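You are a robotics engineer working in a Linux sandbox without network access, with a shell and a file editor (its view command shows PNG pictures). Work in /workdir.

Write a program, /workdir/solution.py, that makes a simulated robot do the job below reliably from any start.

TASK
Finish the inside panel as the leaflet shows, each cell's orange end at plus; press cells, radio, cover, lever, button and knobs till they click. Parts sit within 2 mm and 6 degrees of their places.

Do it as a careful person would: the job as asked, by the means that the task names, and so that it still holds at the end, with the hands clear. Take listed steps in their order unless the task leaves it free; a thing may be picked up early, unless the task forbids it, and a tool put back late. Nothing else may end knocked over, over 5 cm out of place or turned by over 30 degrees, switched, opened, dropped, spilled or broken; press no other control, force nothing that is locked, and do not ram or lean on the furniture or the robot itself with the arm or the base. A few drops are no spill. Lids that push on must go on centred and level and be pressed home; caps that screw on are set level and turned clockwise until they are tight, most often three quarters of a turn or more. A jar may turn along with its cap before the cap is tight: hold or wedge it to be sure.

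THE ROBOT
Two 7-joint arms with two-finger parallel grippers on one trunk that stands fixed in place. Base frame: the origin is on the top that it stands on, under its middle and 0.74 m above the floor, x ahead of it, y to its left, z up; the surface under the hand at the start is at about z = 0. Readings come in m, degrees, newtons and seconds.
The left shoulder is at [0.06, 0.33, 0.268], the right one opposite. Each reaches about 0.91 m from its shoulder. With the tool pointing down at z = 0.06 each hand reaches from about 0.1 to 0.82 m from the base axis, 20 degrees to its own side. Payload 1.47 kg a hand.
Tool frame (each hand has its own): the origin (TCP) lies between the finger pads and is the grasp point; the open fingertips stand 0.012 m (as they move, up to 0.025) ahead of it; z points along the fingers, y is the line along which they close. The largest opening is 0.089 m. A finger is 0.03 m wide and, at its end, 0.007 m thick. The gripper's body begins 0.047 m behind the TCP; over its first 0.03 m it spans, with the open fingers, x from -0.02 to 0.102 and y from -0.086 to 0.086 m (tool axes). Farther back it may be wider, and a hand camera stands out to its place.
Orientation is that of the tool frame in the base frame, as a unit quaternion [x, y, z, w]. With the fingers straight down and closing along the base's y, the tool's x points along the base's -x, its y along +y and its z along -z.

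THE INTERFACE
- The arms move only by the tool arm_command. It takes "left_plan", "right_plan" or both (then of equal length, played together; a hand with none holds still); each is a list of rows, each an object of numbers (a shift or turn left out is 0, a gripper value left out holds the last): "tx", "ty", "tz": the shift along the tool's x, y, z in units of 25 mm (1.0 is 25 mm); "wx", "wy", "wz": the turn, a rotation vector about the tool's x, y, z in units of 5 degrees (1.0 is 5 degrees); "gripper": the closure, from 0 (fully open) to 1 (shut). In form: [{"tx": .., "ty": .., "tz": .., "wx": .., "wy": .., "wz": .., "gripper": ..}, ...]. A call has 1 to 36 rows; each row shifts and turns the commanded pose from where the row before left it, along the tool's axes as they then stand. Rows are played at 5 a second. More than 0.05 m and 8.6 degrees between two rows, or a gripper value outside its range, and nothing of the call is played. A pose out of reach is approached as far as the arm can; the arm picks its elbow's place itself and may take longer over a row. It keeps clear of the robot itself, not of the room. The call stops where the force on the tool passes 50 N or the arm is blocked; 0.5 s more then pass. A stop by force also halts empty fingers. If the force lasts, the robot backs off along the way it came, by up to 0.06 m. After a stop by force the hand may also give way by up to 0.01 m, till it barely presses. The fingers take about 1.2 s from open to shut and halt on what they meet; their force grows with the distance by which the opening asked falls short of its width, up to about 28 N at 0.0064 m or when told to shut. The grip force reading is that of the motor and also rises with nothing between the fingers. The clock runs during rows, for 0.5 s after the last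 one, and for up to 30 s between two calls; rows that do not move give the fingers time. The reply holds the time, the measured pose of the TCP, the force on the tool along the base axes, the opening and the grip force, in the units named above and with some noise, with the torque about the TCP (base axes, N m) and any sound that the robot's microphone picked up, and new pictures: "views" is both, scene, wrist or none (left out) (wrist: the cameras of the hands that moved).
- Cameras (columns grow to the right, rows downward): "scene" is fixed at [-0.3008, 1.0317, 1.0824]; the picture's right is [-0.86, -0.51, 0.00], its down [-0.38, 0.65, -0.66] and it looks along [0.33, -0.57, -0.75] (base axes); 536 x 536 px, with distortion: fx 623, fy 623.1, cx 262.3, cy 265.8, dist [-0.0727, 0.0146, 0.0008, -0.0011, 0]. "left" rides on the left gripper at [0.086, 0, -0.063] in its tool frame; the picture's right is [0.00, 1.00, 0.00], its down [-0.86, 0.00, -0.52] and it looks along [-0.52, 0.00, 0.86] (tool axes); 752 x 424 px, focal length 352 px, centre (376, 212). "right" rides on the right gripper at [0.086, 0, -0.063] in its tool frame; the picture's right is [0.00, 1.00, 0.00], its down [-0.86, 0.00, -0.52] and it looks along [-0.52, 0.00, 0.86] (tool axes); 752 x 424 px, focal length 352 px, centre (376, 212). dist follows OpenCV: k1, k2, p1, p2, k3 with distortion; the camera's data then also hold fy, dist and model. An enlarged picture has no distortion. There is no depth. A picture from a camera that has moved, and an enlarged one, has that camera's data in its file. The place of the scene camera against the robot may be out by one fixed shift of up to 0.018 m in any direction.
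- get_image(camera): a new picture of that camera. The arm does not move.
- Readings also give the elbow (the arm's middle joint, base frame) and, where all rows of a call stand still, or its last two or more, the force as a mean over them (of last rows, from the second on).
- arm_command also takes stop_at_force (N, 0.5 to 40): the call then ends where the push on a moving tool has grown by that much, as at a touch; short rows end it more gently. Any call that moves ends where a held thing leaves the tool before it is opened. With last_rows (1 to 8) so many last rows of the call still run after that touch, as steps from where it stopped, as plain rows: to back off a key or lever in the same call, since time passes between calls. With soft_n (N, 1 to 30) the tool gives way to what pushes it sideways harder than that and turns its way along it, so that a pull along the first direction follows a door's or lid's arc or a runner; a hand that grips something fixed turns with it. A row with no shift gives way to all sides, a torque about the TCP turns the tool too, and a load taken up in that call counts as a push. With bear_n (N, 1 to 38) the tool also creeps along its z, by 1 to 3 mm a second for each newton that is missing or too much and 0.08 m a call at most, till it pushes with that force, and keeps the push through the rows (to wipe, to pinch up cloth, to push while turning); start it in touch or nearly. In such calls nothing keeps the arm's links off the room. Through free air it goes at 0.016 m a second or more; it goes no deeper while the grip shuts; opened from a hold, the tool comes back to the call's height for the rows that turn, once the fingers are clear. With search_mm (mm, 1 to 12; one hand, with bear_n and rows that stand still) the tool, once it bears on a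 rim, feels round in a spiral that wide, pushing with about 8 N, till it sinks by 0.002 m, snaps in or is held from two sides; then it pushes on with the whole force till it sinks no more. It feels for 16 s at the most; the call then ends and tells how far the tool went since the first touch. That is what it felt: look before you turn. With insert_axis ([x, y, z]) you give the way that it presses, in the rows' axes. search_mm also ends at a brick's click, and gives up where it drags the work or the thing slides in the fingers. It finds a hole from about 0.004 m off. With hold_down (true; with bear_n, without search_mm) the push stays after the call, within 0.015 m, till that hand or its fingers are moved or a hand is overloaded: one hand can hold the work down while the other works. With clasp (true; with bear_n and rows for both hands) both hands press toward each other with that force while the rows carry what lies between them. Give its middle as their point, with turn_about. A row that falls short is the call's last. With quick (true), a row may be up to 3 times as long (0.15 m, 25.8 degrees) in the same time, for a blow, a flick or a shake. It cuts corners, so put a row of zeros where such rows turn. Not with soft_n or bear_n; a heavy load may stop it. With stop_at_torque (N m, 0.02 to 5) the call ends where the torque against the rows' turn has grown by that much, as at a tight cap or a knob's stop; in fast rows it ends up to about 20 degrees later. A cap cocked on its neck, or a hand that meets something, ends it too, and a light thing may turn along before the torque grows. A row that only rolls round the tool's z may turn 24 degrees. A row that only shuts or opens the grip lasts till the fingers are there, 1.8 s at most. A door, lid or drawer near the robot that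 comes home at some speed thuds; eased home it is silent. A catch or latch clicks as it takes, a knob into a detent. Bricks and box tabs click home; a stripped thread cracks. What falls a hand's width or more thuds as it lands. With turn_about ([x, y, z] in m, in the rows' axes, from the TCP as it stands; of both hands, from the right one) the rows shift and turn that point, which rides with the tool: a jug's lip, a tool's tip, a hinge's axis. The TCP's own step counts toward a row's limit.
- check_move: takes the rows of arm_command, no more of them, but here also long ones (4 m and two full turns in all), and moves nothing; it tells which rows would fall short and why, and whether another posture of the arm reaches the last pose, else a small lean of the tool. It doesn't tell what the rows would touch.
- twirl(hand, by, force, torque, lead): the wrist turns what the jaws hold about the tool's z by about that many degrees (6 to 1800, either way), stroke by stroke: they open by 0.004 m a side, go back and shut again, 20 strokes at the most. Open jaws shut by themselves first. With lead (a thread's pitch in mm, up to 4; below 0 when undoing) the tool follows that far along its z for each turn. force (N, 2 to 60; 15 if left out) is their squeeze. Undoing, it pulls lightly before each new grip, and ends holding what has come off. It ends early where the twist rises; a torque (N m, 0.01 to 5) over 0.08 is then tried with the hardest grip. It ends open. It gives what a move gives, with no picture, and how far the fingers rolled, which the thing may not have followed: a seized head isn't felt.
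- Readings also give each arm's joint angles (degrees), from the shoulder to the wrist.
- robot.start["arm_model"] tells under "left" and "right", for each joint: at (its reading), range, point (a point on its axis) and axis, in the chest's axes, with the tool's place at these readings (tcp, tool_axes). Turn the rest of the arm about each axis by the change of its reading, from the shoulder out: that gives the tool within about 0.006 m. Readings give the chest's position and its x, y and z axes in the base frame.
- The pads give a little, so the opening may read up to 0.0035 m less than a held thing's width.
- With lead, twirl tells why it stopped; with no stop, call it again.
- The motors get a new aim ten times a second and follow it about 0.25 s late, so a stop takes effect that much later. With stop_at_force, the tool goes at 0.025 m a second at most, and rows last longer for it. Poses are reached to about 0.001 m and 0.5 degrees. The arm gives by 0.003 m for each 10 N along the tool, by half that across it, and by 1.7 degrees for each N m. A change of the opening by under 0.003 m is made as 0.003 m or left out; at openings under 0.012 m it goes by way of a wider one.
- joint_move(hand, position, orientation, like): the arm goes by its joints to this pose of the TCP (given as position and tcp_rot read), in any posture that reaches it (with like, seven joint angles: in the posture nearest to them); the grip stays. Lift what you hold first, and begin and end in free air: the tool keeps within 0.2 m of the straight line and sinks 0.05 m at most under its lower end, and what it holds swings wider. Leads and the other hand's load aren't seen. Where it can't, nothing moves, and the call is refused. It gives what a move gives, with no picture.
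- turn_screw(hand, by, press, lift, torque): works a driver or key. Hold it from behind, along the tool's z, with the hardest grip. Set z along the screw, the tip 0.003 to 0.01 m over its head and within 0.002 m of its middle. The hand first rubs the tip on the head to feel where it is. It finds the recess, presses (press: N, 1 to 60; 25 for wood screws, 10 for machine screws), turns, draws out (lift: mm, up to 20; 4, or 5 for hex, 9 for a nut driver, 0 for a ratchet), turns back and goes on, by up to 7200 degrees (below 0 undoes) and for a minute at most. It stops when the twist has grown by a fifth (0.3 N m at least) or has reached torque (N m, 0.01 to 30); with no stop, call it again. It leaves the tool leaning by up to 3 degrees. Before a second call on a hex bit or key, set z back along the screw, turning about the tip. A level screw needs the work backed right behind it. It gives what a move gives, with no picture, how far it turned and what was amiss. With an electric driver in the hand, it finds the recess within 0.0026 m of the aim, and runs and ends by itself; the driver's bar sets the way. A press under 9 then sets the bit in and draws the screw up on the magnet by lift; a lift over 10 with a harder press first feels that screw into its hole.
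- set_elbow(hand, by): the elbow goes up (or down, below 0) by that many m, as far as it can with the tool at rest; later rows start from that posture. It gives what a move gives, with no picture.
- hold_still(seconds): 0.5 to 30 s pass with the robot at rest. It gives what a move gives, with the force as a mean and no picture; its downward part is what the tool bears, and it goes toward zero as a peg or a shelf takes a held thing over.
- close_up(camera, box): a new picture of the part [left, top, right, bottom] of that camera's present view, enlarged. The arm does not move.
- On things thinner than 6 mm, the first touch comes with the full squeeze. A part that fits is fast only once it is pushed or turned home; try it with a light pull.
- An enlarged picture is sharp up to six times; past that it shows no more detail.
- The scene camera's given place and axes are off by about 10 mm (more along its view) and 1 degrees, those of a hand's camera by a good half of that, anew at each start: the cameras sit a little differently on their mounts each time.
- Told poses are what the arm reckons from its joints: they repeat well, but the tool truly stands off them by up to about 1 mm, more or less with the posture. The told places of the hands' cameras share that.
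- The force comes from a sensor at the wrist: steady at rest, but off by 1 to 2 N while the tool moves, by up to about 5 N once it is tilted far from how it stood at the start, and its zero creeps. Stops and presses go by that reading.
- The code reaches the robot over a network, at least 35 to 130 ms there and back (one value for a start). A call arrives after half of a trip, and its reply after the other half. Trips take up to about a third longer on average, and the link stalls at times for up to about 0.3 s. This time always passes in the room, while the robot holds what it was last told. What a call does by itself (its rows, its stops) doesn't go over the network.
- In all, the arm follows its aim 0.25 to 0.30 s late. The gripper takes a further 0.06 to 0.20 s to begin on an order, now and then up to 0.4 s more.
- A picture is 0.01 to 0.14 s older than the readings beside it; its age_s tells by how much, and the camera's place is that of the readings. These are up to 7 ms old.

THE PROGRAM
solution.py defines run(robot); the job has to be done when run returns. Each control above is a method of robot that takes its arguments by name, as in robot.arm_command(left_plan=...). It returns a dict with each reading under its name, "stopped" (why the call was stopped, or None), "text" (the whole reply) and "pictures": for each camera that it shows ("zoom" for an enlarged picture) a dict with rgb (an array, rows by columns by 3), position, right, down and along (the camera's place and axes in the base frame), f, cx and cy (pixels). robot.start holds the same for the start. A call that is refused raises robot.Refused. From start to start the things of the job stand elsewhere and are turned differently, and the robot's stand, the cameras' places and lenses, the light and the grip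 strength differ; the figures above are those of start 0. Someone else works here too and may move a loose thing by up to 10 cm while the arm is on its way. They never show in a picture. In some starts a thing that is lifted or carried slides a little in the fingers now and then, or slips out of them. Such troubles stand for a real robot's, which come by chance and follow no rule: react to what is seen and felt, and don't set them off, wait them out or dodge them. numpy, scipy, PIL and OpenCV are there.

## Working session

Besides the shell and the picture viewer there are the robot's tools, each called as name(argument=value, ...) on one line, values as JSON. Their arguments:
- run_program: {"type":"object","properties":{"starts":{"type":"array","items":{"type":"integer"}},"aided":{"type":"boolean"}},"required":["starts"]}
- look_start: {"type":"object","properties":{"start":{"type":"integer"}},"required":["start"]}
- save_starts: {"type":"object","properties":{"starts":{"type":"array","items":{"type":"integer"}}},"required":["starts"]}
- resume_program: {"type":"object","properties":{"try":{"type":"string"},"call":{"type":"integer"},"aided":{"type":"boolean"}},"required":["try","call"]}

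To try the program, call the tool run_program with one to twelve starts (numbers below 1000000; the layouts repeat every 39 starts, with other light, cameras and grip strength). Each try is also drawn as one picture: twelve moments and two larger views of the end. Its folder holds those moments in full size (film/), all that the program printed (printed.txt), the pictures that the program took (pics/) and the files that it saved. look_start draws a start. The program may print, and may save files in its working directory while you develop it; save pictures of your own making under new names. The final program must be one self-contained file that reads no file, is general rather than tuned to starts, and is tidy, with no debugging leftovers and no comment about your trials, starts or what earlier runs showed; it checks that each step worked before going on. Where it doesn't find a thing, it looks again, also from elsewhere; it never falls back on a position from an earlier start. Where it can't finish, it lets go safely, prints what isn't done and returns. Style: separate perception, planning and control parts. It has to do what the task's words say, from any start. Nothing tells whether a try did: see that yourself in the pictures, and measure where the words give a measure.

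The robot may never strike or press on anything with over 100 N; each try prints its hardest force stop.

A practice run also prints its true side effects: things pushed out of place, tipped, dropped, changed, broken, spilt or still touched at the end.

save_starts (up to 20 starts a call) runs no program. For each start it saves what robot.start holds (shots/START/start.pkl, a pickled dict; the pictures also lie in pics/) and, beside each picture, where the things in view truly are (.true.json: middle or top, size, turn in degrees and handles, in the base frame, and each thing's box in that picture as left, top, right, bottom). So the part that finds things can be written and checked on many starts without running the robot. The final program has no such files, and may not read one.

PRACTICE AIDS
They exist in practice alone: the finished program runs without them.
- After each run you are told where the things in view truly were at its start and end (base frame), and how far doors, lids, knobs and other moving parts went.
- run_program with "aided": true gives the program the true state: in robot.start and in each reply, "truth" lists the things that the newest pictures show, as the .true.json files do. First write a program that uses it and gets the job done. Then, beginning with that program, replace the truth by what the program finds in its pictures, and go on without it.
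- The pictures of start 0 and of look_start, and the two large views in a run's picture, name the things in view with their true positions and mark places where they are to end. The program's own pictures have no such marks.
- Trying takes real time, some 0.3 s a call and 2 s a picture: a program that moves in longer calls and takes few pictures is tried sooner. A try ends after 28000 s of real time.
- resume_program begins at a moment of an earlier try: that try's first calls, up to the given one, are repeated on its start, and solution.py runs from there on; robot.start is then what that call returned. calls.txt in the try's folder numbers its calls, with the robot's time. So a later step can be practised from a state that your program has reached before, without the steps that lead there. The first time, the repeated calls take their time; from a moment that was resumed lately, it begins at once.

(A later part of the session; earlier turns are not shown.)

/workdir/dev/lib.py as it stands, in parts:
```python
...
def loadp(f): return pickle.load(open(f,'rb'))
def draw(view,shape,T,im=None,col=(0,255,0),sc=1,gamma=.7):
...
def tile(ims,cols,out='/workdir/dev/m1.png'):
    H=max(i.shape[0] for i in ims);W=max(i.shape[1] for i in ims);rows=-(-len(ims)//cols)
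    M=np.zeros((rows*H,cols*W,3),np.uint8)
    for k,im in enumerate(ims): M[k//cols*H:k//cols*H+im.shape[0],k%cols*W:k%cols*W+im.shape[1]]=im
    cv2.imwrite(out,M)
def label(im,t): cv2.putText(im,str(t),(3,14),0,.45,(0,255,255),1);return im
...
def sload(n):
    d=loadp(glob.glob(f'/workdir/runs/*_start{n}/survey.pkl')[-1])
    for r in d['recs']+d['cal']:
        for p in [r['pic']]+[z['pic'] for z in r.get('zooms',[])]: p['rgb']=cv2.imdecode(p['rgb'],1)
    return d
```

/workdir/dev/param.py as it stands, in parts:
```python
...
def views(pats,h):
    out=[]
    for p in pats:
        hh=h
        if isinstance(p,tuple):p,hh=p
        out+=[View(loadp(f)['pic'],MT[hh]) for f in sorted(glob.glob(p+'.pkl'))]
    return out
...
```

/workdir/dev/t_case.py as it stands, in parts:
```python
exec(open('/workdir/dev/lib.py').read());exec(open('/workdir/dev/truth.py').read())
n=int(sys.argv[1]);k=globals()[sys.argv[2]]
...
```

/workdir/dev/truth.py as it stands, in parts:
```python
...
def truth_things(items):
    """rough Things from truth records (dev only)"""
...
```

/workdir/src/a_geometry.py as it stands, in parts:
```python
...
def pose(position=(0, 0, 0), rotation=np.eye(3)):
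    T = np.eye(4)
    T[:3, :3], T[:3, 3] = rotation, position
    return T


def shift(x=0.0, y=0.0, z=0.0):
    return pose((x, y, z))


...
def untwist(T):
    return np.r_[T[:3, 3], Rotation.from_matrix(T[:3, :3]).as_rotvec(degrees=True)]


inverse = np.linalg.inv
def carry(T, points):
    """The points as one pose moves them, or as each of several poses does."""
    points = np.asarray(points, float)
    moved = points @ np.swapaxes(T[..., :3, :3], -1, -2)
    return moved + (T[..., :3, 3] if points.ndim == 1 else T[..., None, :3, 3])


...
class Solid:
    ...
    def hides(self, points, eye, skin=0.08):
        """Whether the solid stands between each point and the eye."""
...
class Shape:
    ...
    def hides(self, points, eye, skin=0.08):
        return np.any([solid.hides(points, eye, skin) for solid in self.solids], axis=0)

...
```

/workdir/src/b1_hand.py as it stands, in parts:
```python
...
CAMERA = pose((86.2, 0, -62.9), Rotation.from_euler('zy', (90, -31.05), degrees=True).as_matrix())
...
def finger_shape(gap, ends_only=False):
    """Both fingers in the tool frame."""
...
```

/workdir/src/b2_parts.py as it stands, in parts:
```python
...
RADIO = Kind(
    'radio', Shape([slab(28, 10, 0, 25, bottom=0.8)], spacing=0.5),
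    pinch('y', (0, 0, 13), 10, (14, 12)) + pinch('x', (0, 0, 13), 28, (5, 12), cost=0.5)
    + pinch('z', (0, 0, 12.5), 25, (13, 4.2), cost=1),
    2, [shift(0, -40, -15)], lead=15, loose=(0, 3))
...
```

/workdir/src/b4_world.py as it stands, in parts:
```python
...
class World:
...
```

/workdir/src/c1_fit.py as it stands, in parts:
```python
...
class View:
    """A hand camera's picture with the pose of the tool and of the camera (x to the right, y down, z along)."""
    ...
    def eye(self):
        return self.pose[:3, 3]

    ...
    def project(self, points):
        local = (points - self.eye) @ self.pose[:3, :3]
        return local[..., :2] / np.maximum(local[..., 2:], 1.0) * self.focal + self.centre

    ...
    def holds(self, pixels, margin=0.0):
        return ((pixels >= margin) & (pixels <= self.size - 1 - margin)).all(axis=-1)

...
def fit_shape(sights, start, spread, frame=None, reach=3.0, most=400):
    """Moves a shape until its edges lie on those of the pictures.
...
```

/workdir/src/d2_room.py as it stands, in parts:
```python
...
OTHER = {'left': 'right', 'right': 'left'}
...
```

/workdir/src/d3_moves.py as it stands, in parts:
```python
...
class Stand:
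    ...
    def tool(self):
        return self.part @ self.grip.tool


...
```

View /workdir/dev/m1.png

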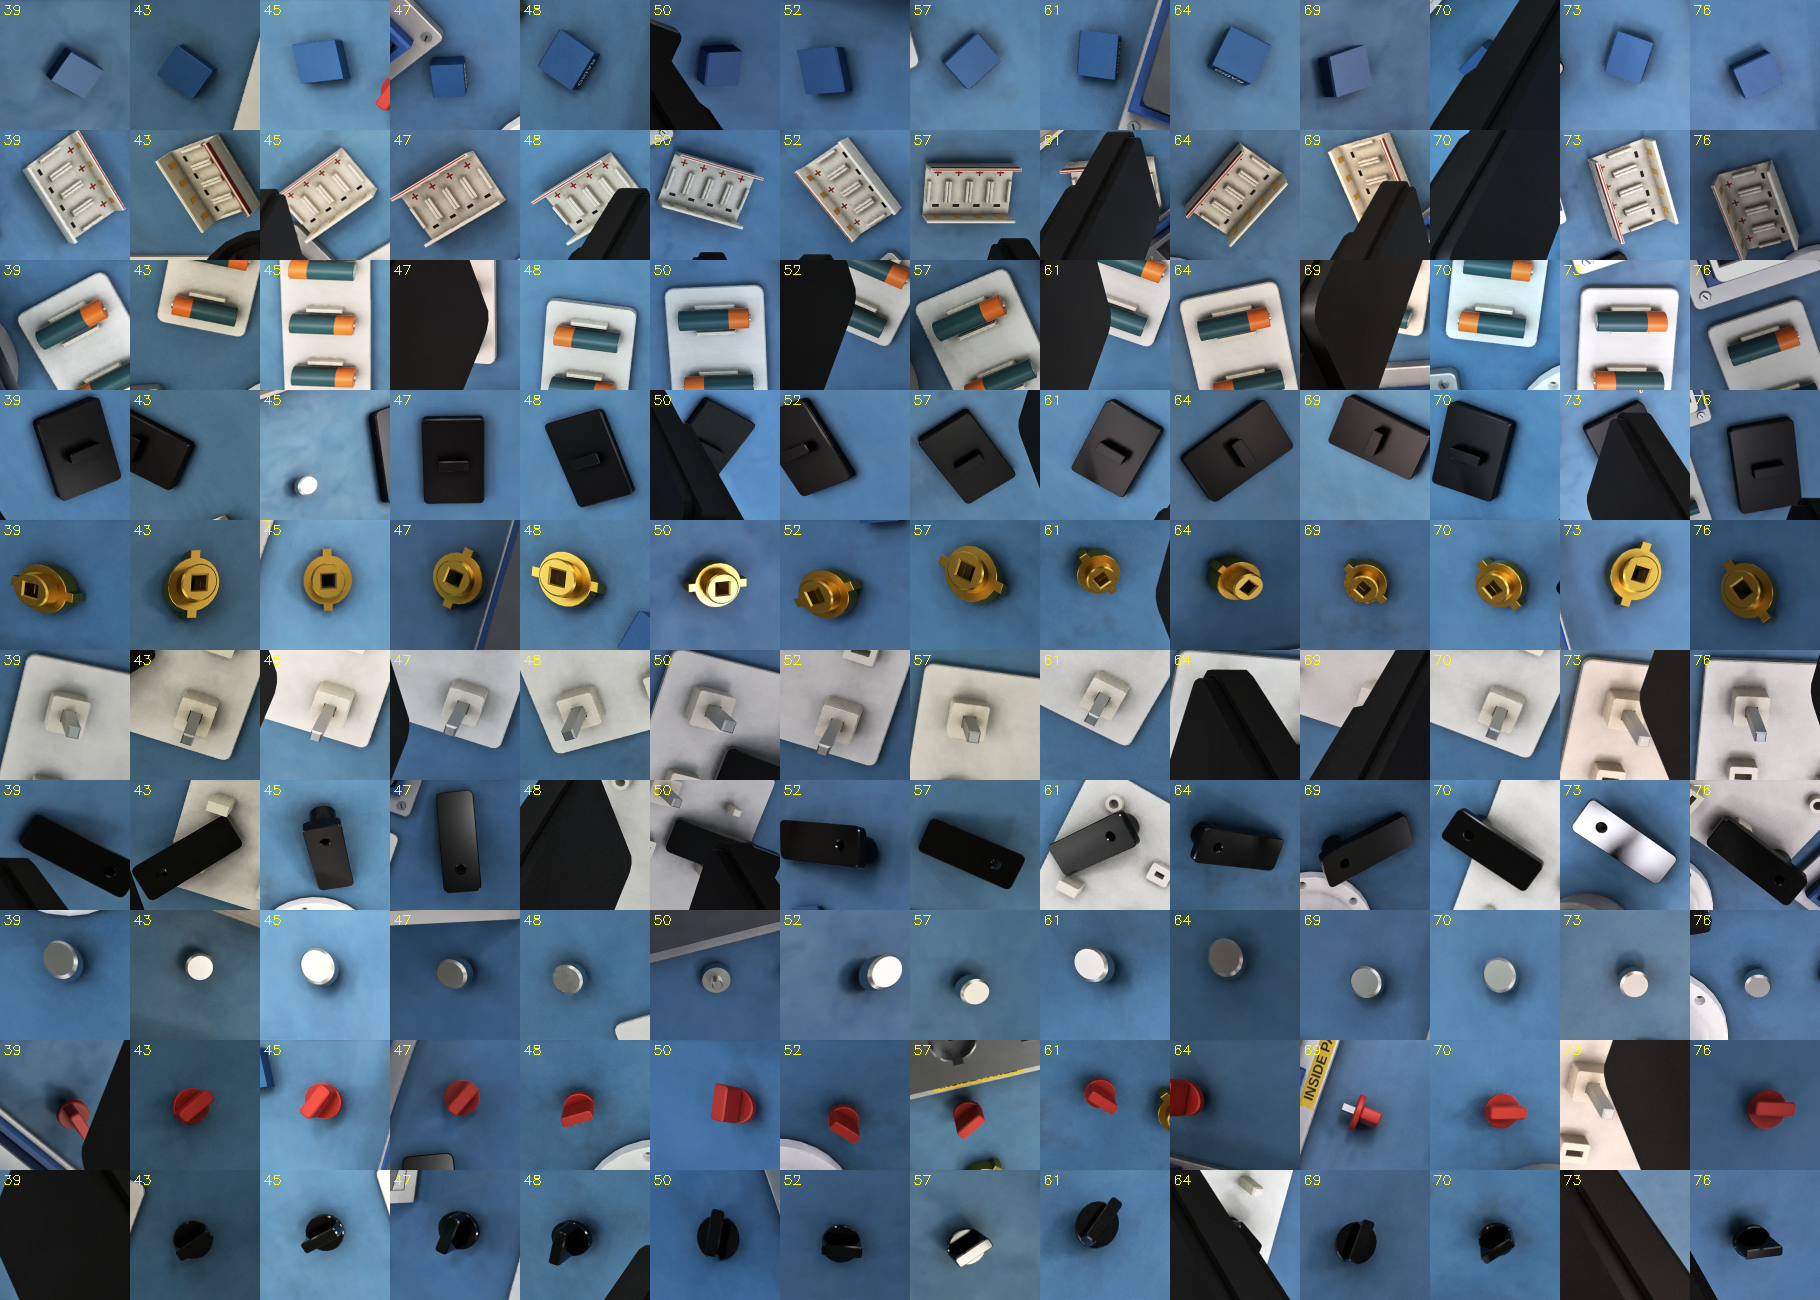

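```bash
cd /workdir; export OMP_NUM_THREADS=1; cat > dev/t_cal.py <<'EOF'
exec(open('/workdir/dev/lib.py').read())
S=[39,43,45,47,48,50,52,57,61,64,69,70,73,76];out={}
for n in S:
    d=sload(n);out[n]={}
    for h in OTHER:
        rs=[r for r in d['cal'] if r['hand']==h]+[r for r in d['recs'] if r['hand']==h and r['bearing']==95]
        sights=[]
        for r in rs:
            v=View(r['pic'],r['tcp'],CAMERA);v.pose=CAMERA;sights.append((v,finger_shape(round(r['gap'],1),True)))
        t=time.time();F=fit_shape(sights,np.eye(4),[5,5,5,.6,.6,.6],frame=CAMERA,reach=6);m=inverse(F.pose)@CAMERA;out[n][h]=m
        print(n,h,rs[0]['pic']['f'],untwist(inverse(CAMERA)@m),round(F.support,2),round(F.outline,2),np.sqrt(np.diag(inverse(F.information))),round(time.time()-t,1))
pickle.dump(out,open('dev/mounts.pkl','wb'))
EOF
python3 dev/t_cal.py
```

```text
39 left 351.5 [-5.31  0.95 10.72  0.53  0.47 -0.4 ] 0.57 0.57 [0.08 0.21 0.1  0.12 0.04 0.04] 0.8
39 right 351.5 [-0.77  0.31  7.67 -0.13 -0.63  0.54] 0.6 0.63 [0.08 0.21 0.1  0.12 0.04 0.04] 0.7
43 left 351.5 [ 2.4  -1.71  5.43 -0.    0.11  0.61] 0.7 0.74 [0.07 0.2  0.09 0.12 0.04 0.03] 0.7
43 right 351.5 [-5.83 -1.56 -1.05 -0.46  0.5  -0.17] 0.42 0.42 [0.11 0.3  0.13 0.17 0.06 0.05] 0.6
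45 left 351.5 [ 2.53  3.41  7.61  0.24 -0.45  0.24] 0.68 0.69 [0.07 0.17 0.08 0.1  0.04 0.03] 0.7
45 right 351.5 [  3.67  -1.25 -11.02   0.36  -0.26  -0.1 ] 0.53 0.54 [0.11 0.26 0.13 0.15 0.06 0.04] 0.7
47 left 351.5 [-0.47  4.36  5.82  0.23 -0.39  0.23] 0.59 0.6 [0.08 0.2  0.1  0.12 0.04 0.04] 0.7
47 right 351.5 [ 1.81 -4.89  9.1  -0.02 -0.03 -0.39] 0.65 0.69 [0.08 0.23 0.1  0.13 0.04 0.03] 0.7
48 left 351.5 [ 3.68 -2.19  9.29 -0.38  0.3   0.32] 0.73 0.75 [0.07 0.2  0.09 0.12 0.03 0.03] 0.7
48 right 351.5 [ 2.56 -5.26 -0.37 -0.   -0.35 -0.2 ] 0.67 0.7 [0.08 0.23 0.11 0.13 0.04 0.04] 0.7
50 left 351.5 [-1.2  -0.09  5.22  0.14  0.22  0.46] 0.68 0.7 [0.07 0.2  0.1  0.12 0.04 0.03] 0.7
50 right 351.5 [ 3.86 -0.41 -9.13 -0.45 -0.38 -0.27] 0.48 0.47 [0.12 0.27 0.13 0.16 0.06 0.05] 0.7
52 left 351.5 [ 3.38 -1.12 14.3   0.39  0.18  0.21] 0.64 0.66 [0.07 0.21 0.1  0.13 0.03 0.03] 0.7
52 right 351.5 [-0.73 -1.02  3.1  -0.66 -0.54 -0.18] 0.62 0.66 [0.08 0.2  0.1  0.12 0.04 0.04] 0.7
57 left 351.5 [ 5.92 -2.81 -3.1   0.71 -0.32  0.02] 0.63 0.63 [0.09 0.23 0.11 0.14 0.04 0.04] 0.7
57 right 351.5 [ 0.63  2.25 -0.19 -0.19  0.06 -0.44] 0.7 0.74 [0.08 0.18 0.09 0.11 0.04 0.03] 0.7
61 left 351.5 [ 1.91  7.82 -1.93  0.28  0.11  0.13] 0.57 0.56 [0.1  0.2  0.09 0.12 0.05 0.04] 0.7
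61 right 351.5 [-1.08  0.95 -9.74 -0.04 -0.24 -0.42] 0.63 0.66 [0.09 0.22 0.11 0.13 0.05 0.04] 0.7
64 left 351.5 [ 0.38  1.45  1.7  -0.08  0.29  0.24] 0.62 0.62 [0.09 0.2  0.1  0.12 0.04 0.04] 0.7
64 right 351.5 [ 0.78  2.13  7.88 -0.06  0.1  -0.07] 0.67 0.69 [0.07 0.19 0.09 0.11 0.04 0.03] 0.7
69 left 351.5 [ -0.27   2.62 -11.31   0.53   0.2    0.21] 0.59 0.59 [0.1  0.23 0.11 0.14 0.05 0.04] 0.7
69 right 351.5 [ -3.8    3.37 -10.84  -0.59   0.19  -0.5 ] 0.55 0.56 [0.11 0.22 0.11 0.13 0.06 0.04] 0.7
70 left 351.5 [-1.49 -2.22  2.58  0.11 -0.07 -0.56] 0.58 0.59 [0.09 0.22 0.11 0.13 0.04 0.04] 0.7
70 right 351.5 [-2.61  3.43  5.87 -0.14  0.53  0.06] 0.61 0.63 [0.08 0.18 0.09 0.11 0.04 0.03] 0.7
73 left 351.5 [-1.97  0.66  6.99  0.54  0.01  0.23] 0.6 0.59 [0.08 0.21 0.1  0.13 0.04 0.04] 0.7
73 right 351.5 [ 2.12  3.44  6.53 -0.01 -0.65 -0.16] 0.63 0.66 [0.08 0.18 0.09 0.11 0.04 0.03] 0.7
76 left 351.5 [ 2.17 -1.83 -8.37  0.06 -0.58 -0.54] 0.71 0.74 [0.08 0.21 0.1  0.13 0.04 0.04] 0.7
76 right 351.5 [ 5.68 -2.01  9.89  0.46 -1.23  0.17] 0.34 0.31 [0.12 0.38 0.25 0.21 0.07 0.05] 0.7
```

```bash
cd /workdir; export OMP_NUM_THREADS=1; python3 - <<'EOF'
exec(open('/workdir/dev/lib.py').read())
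M=loadp('dev/mounts.pkl');ims=[]
for n,h in((76,'right'),(43,'right')):
    d=sload(n)
    rs=[r for r in d['cal'] if r['hand']==h]+[r for r in d['recs'] if r['hand']==h and r['bearing']==95]
    for r in rs:
        v=View(r['pic'],r['tcp'],CAMERA);v.pose=M[n][h];ims.append(label(draw(v,finger_shape(round(r['gap'],1),True),np.eye(4),gamma=.55)[230:],(n,r['gap'],r['pic']['age_s'])))
tile(ims,2)
EOF
```

```text
(no output)
```

View /workdir/dev/m1.png

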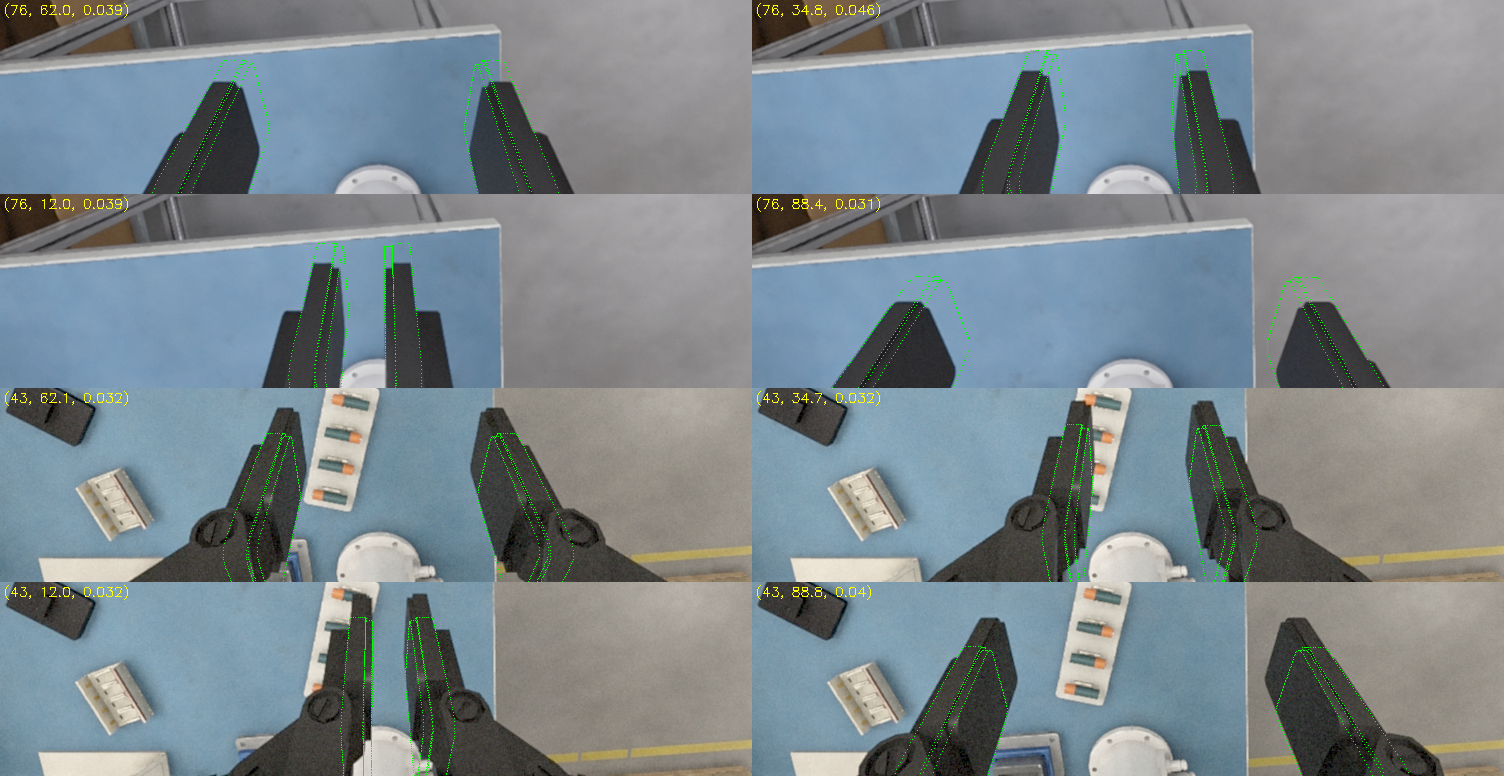

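```bash
cd /workdir; export OMP_NUM_THREADS=1; python3 - <<'EOF'
exec(open('/workdir/dev/lib.py').read())
def told(st,h,p):
    T=pose(np.array(st[h+'_position'])*1000,Rotation.from_quat(st[h+'_tcp_rot']).as_matrix())
    C=pose(np.array(p['position'])*1000,Rotation.from_matrix(np.array([p[k] for k in('right','down','along')]).T).as_matrix())
    return inverse(T)@C
for n in range(0,39):
    st=loadp(f'shots/{n}/start.pkl');s=f'{n} '
    for h in OTHER:
        p=st['pictures'][h];m=told(st,h,p);s+=f"{m[:3,3].round(1)} {untwist(inverse(CAMERA)@m)[3:].round(1)} {p['f']} {p['cx']},{p['cy']} {np.shape(p['rgb'])[:2]} {[k for k in p if k not in('rgb','f','cx','cy','position','right','down','along','age_s')]}| "
    if n<14 or 'dist' in s: print(s)
for n in (39,43,76):
    d=sload(n)
    for r in d['recs'][::2]:
        p=r['pic'];C=pose(np.array(p['position'])*1000,Rotation.from_matrix(np.array([p[k] for k in('right','down','along')]).T).as_matrix())
        W=World(d['start']);T=W.arms[r['hand']].tool(r['postures'][r['hand']]);T[:3,3]=r['tcp'];m=inverse(T)@C
        print(n,r['hand'],m[:3,3],untwist(inverse(CAMERA)@m)[3:])
EOF
```

```text
0 [ 85.9  -0.5 -63.4] [ 0.  -0.1 -0. ] 351.5 376.0,212.0 (424, 752) []| [ 86.7   0.  -62. ] [-0. -0.  0.] 351.5 376.0,212.0 (424, 752) []| 
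1 [ 86.4  -0.4 -63.4] [-0.  0.  0.] 351.5 376.0,212.0 (424, 752) []| [ 86.    0.5 -62.2] [-0.1  0.   0. ] 351.5 376.0,212.0 (424, 752) []| 
2 [ 86.2  -0.3 -63.3] [-0.1 -0.   0. ] 351.5 376.0,212.0 (424, 752) []| [ 86.4   0.4 -62.2] [-0. -0.  0.] 351.5 376.0,212.0 (424, 752) []| 
3 [ 86.8  -0.  -63.2] [-0.1  0.  -0. ] 351.5 376.0,212.0 (424, 752) []| [ 86.2   0.6 -62.4] [-0.1 -0.1  0.1] 351.5 376.0,212.0 (424, 752) []| 
4 [ 86.6  -0.2 -63.5] [-0.1  0.1 -0. ] 351.5 376.0,212.0 (424, 752) []| [ 86.2   0.5 -62.5] [-0.   0.1  0. ] 351.5 376.0,212.0 (424, 752) []| 
5 [ 86.7  -0.1 -63.4] [-0.   0.  -0.1] 351.5 376.0,212.0 (424, 752) []| [ 86.1   0.8 -62.4] [-0.1  0.  -0. ] 351.5 376.0,212.0 (424, 752) []| 
6 [ 85.7   0.3 -63.4] [-0.2  0.  -0.1] 351.5 376.0,212.0 (424, 752) []| [ 86.6  -0.4 -62.2] [-0.1  0.1 -0.1] 351.5 376.0,212.0 (424, 752) []| 
7 [ 85.8   0.2 -63.6] [-0.  -0.1 -0. ] 351.5 376.0,212.0 (424, 752) []| [ 86.5  -0.4 -62.3] [-0.1 -0.   0. ] 351.5 376.0,212.0 (424, 752) []| 
8 [ 86.   -0.6 -63.8] [-0.1  0.1 -0. ] 351.5 376.0,212.0 (424, 752) []| [ 88.5   0.  -61.2] [-0.1  0.  -0. ] 351.5 376.0,212.0 (424, 752) []| 
9 [ 83.8  -0.5 -58.7] [-0.   0.   0.1] 351.5 376.0,212.0 (424, 752) []| [ 86.2   0.5 -62.5] [0.  0.1 0. ] 351.5 376.0,212.0 (424, 752) []| 
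10 [ 86.3   0.3 -63.2] [-0.1  0.   0. ] 351.5 376.0,212.0 (424, 752) []| [ 86.    0.2 -62.2] [-0.  0.  0.] 351.5 376.0,212.0 (424, 752) []| 
11 [ 86.6  -0.1 -63.6] [-0.1 -0.   0.1] 351.5 376.0,212.0 (424, 752) []| [ 87.7   0.4 -61.3] [-0.1  0.  -0. ] 351.5 376.0,212.0 (424, 752) []| 
12 [ 85.6   0.1 -63.4] [-0.1  0.1  0.1] 351.5 376.0,212.0 (424, 752) []| [ 86.3  -0.5 -61.9] [-0.1  0.   0.1] 351.5 376.0,212.0 (424, 752) []| 
13 [ 86.2   0.2 -63.4] [-0.   0.1  0. ] 351.5 376.0,212.0 (424, 752) []| [ 85.9  -0.4 -62.6] [-0.1  0.1  0.1] 351.5 376.0,212.0 (424, 752) []| 
39 right [ 86.04   0.41 -62.45] [-0.06  0.09 -0.14]
39 right [ 85.99  -0.47 -62.58] [ 0.01  0.05 -0.09]
39 left [ 86.91  -0.19 -63.14] [-0.17  0.13 -0.1 ]
39 left [ 86.2   -0.5  -63.26] [-0.01  0.04 -0.11]
43 left [ 85.98  -0.55 -63.76] [-0.01  0.04  0.05]
43 left [ 86.56  -0.13 -63.7 ] [-0.01 -0.11 -0.  ]
43 right [ 86.58  -0.12 -61.88] [-0.12 -0.05  0.13]
43 right [ 85.53   0.68 -62.51] [-0.08 -0.06  0.06]
76 right [ 86.85   0.08 -62.1 ] [-0.27  0.01  0.01]
76 right [ 85.65  -0.57 -62.27] [-0.05  0.14  0.06]
76 left [ 86.21  -0.18 -63.27] [-0.17 -0.1  -0.07]
76 left [ 86.15  -0.02 -63.69] [-0.16  0.14  0.03]
```

```bash
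cd /workdir; export OMP_NUM_THREADS=1; cat > dev/t_cal.py <<'EOF'
exec(open('/workdir/dev/lib.py').read())
S=[39,43,45,47,48,50,52,57,61,64,69,70,73,76];out={}
for n in S:
    d=sload(n);out[n]={}
    for h in OTHER:
        rs=[r for r in d['cal'] if r['hand']==h]+[r for r in d['recs'] if r['hand']==h and r['bearing']==95]
        sights=[]
        for r in rs:
            v=View(r['pic'],r['tcp'],CAMERA);v.pose=CAMERA;sights.append((v,finger_shape(round(r['gap'],1),True)))
        t=time.time();Fs=[]
        for y,z in itertools.product((-6,6),(-14,0,14)):
            T0=CAMERA@shift(0,y,z)@inverse(CAMERA)
            Fs.append(fit_shape(sights,T0,[7,7,10,.7,.7,.7],frame=CAMERA,reach=9,most=150))
        F=max(Fs,key=lambda f:f.support);F=fit_shape(sights,F.pose,[2,2,2,.6,.6,.6],frame=F.pose@CAMERA,reach=1.5);m=inverse(F.pose)@CAMERA;out[n][h]=m
        print(n,h,untwist(inverse(CAMERA)@m),round(F.support,2),round(F.outline,2),np.array([f.support for f in Fs]),round(time.time()-t,1))
pickle.dump(out,open('dev/mounts.pkl','wb'))
EOF
python3 dev/t_cal.py
```

```text
39 left [-5.33  0.98 10.71  0.55  0.48 -0.41] 0.57 0.57 [0.58 0.58 0.25 0.58 0.58 0.58] 2.4
39 right [-0.74  0.3   7.68 -0.15 -0.64  0.54] 0.6 0.63 [0.61 0.61 0.41 0.61 0.61 0.61] 2.2
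43 left [ 2.41 -1.71  5.43 -0.    0.11  0.62] 0.7 0.74 [0.7  0.7  0.42 0.7  0.7  0.7 ] 2.3
43 right [ -5.15   5.43 -11.95  -0.11   0.15  -0.15] 0.53 0.55 [0.54 0.54 0.54 0.39 0.42 0.54] 2.2
45 left [ 2.54  3.42  7.6   0.25 -0.46  0.25] 0.68 0.69 [0.68 0.68 0.68 0.68 0.68 0.68] 2.2
45 right [  3.76  -0.92 -11.24   0.52  -0.3   -0.1 ] 0.53 0.54 [0.4  0.54 0.54 0.4  0.54 0.54] 2.4
47 left [-0.14  4.52  5.48  0.22 -0.65  0.13] 0.59 0.58 [0.58 0.58 0.58 0.59 0.59 0.59] 2.3
47 right [ 1.8  -4.93  9.12 -0.04 -0.03 -0.39] 0.65 0.69 [0.65 0.55 0.13 0.66 0.66 0.65] 2.3
48 left [ 3.69 -2.22  9.31 -0.4   0.29  0.33] 0.73 0.75 [0.72 0.72 0.29 0.73 0.72 0.72] 1.8
48 right [ 2.56 -5.27 -0.36 -0.01 -0.35 -0.2 ] 0.67 0.7 [0.66 0.66 0.21 0.66 0.66 0.66] 1.8
50 left [-1.21 -0.12  5.25  0.14  0.23  0.47] 0.68 0.7 [0.68 0.67 0.34 0.67 0.67 0.67] 1.8
50 right [  3.84   2.85 -14.37  -0.36  -0.35  -0.25] 0.62 0.63 [0.62 0.62 0.62 0.42 0.62 0.62] 1.7
52 left [ 3.38 -1.1  14.29  0.4   0.18  0.22] 0.64 0.66 [0.64 0.52 0.18 0.64 0.64 0.64] 1.8
52 right [-0.74 -1.11  3.16 -0.71 -0.53 -0.19] 0.62 0.65 [0.61 0.61 0.61 0.61 0.62 0.61] 1.8
57 left [ 5.91 -2.71 -3.15  0.77 -0.31  0.02] 0.62 0.62 [0.62 0.62 0.35 0.62 0.62 0.62] 1.8
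57 right [ 0.63  2.24 -0.18 -0.2   0.06 -0.44] 0.7 0.74 [0.71 0.71 0.71 0.71 0.71 0.71] 1.7
61 left [ 1.92  7.87 -1.94  0.31  0.11  0.13] 0.57 0.56 [0.56 0.56 0.56 0.43 0.56 0.31] 1.8
61 right [-1.07  0.96 -9.75 -0.03 -0.25 -0.42] 0.63 0.66 [0.63 0.63 0.63 0.45 0.63 0.63] 1.8
64 left [ 0.37  1.44  1.7  -0.08  0.29  0.23] 0.62 0.62 [0.62 0.62 0.62 0.62 0.62 0.62] 1.8
64 right [ 0.78  2.11  7.9  -0.08  0.1  -0.07] 0.67 0.69 [0.67 0.67 0.23 0.67 0.67 0.67] 1.7
69 left [ -0.25   2.77 -11.39   0.61   0.19   0.21] 0.59 0.59 [0.59 0.59 0.59 0.44 0.59 0.59] 2.0
69 right [ -3.8    3.24 -10.77  -0.65   0.19  -0.51] 0.55 0.56 [0.54 0.54 0.54 0.38 0.54 0.54] 2.1
70 left [-1.49 -2.25  2.6   0.09 -0.07 -0.57] 0.58 0.59 [0.58 0.58 0.31 0.58 0.58 0.58] 2.3
70 right [-2.63  3.42  5.88 -0.14  0.54  0.06] 0.61 0.63 [0.61 0.61 0.61 0.61 0.61 0.22] 2.3
73 left [-1.96  0.71  6.96  0.56  0.01  0.24] 0.6 0.59 [0.6  0.6  0.4  0.59 0.6  0.6 ] 2.4
73 right [ 2.12  3.44  6.53 -0.   -0.65 -0.17] 0.63 0.66 [0.63 0.63 0.63 0.63 0.63 0.63] 2.4
76 left [ 2.18 -1.81 -8.38  0.07 -0.59 -0.54] 0.71 0.74 [0.71 0.71 0.71 0.56 0.71 0.71] 1.8
76 right [ 5.13 -6.16 16.97  0.56 -0.79  0.28] 0.6 0.64 [0.34 0.33 0.14 0.6  0.6  0.28] 1.7
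```

```bash
cd /workdir; export OMP_NUM_THREADS=1; cat >> dev/lib.py <<'EOF'
SURVEYS=[39,43,45,47,48,50,52,57,61,64,69,70,73,76]
def survey(n):
    d=sload(n);M=loadp('/workdir/dev/mounts.pkl')[n];W=World(d['start']);views=[];T={}
    for r in d['recs']:
        v=View(r['pic'],r['tcp'],M[r['hand']]);v.hand=r['hand'];v.gap=r['gap'];v.postures=r['postures'];views.append(v)
        v.zooms=[]
        for z in r['zooms']:
            w=View(z['pic'],r['tcp'],M[r['hand']]);w.name=z['name'];w.middle=z['middle'];w.blockers=[(finger_shape(round(r['gap'])),w.tool)];v.zooms.append(w)
        for t in r['truth']: T[t['name'],tuple(np.round(t.get('centre',[0])[:2],2))]=t
    return W,views,list(T.values())
EOF
python3 - <<'EOF'
exec(open('/workdir/dev/lib.py').read());exec(open('/workdir/dev/truth.py').read())
ims=[]
for n in SURVEYS:
    W,V,T=survey(n);th=[t for t in truth_things(T) if t.kind is RADIO][0]
    vs=[v for v in V if v.holds(v.project(th.middle),41) and not finger_shape(88).hides(carry(inverse(v.tool),[th.middle]),CAMERA[:3,3],-8)[0]]
    for v in (vs+vs)[:2]:
        u=v.project(th.middle).round().astype(int);c=v.rgb[u[1]-40:u[1]+40,u[0]-40:u[0]+40].astype(np.float32)
        L=np.log(cv2.GaussianBlur(c,(0,0),1.5)+8);L-=np.median(L,axis=(0,1))
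        f=[(L[...,2]-L[...,0]),(L[...,2]+L[...,0]-2*L[...,1]),L.mean(2)/3]
        ims.append(label(cv2.resize(np.concatenate([c[...,::-1]]+[np.repeat(np.clip(128+g*600,0,255)[...,None],3,2) for g in f],1).astype(np.uint8),None,fx=1.3,fy=1.3),n))
tile(ims,4)
EOF
```

```text
(no output)
```

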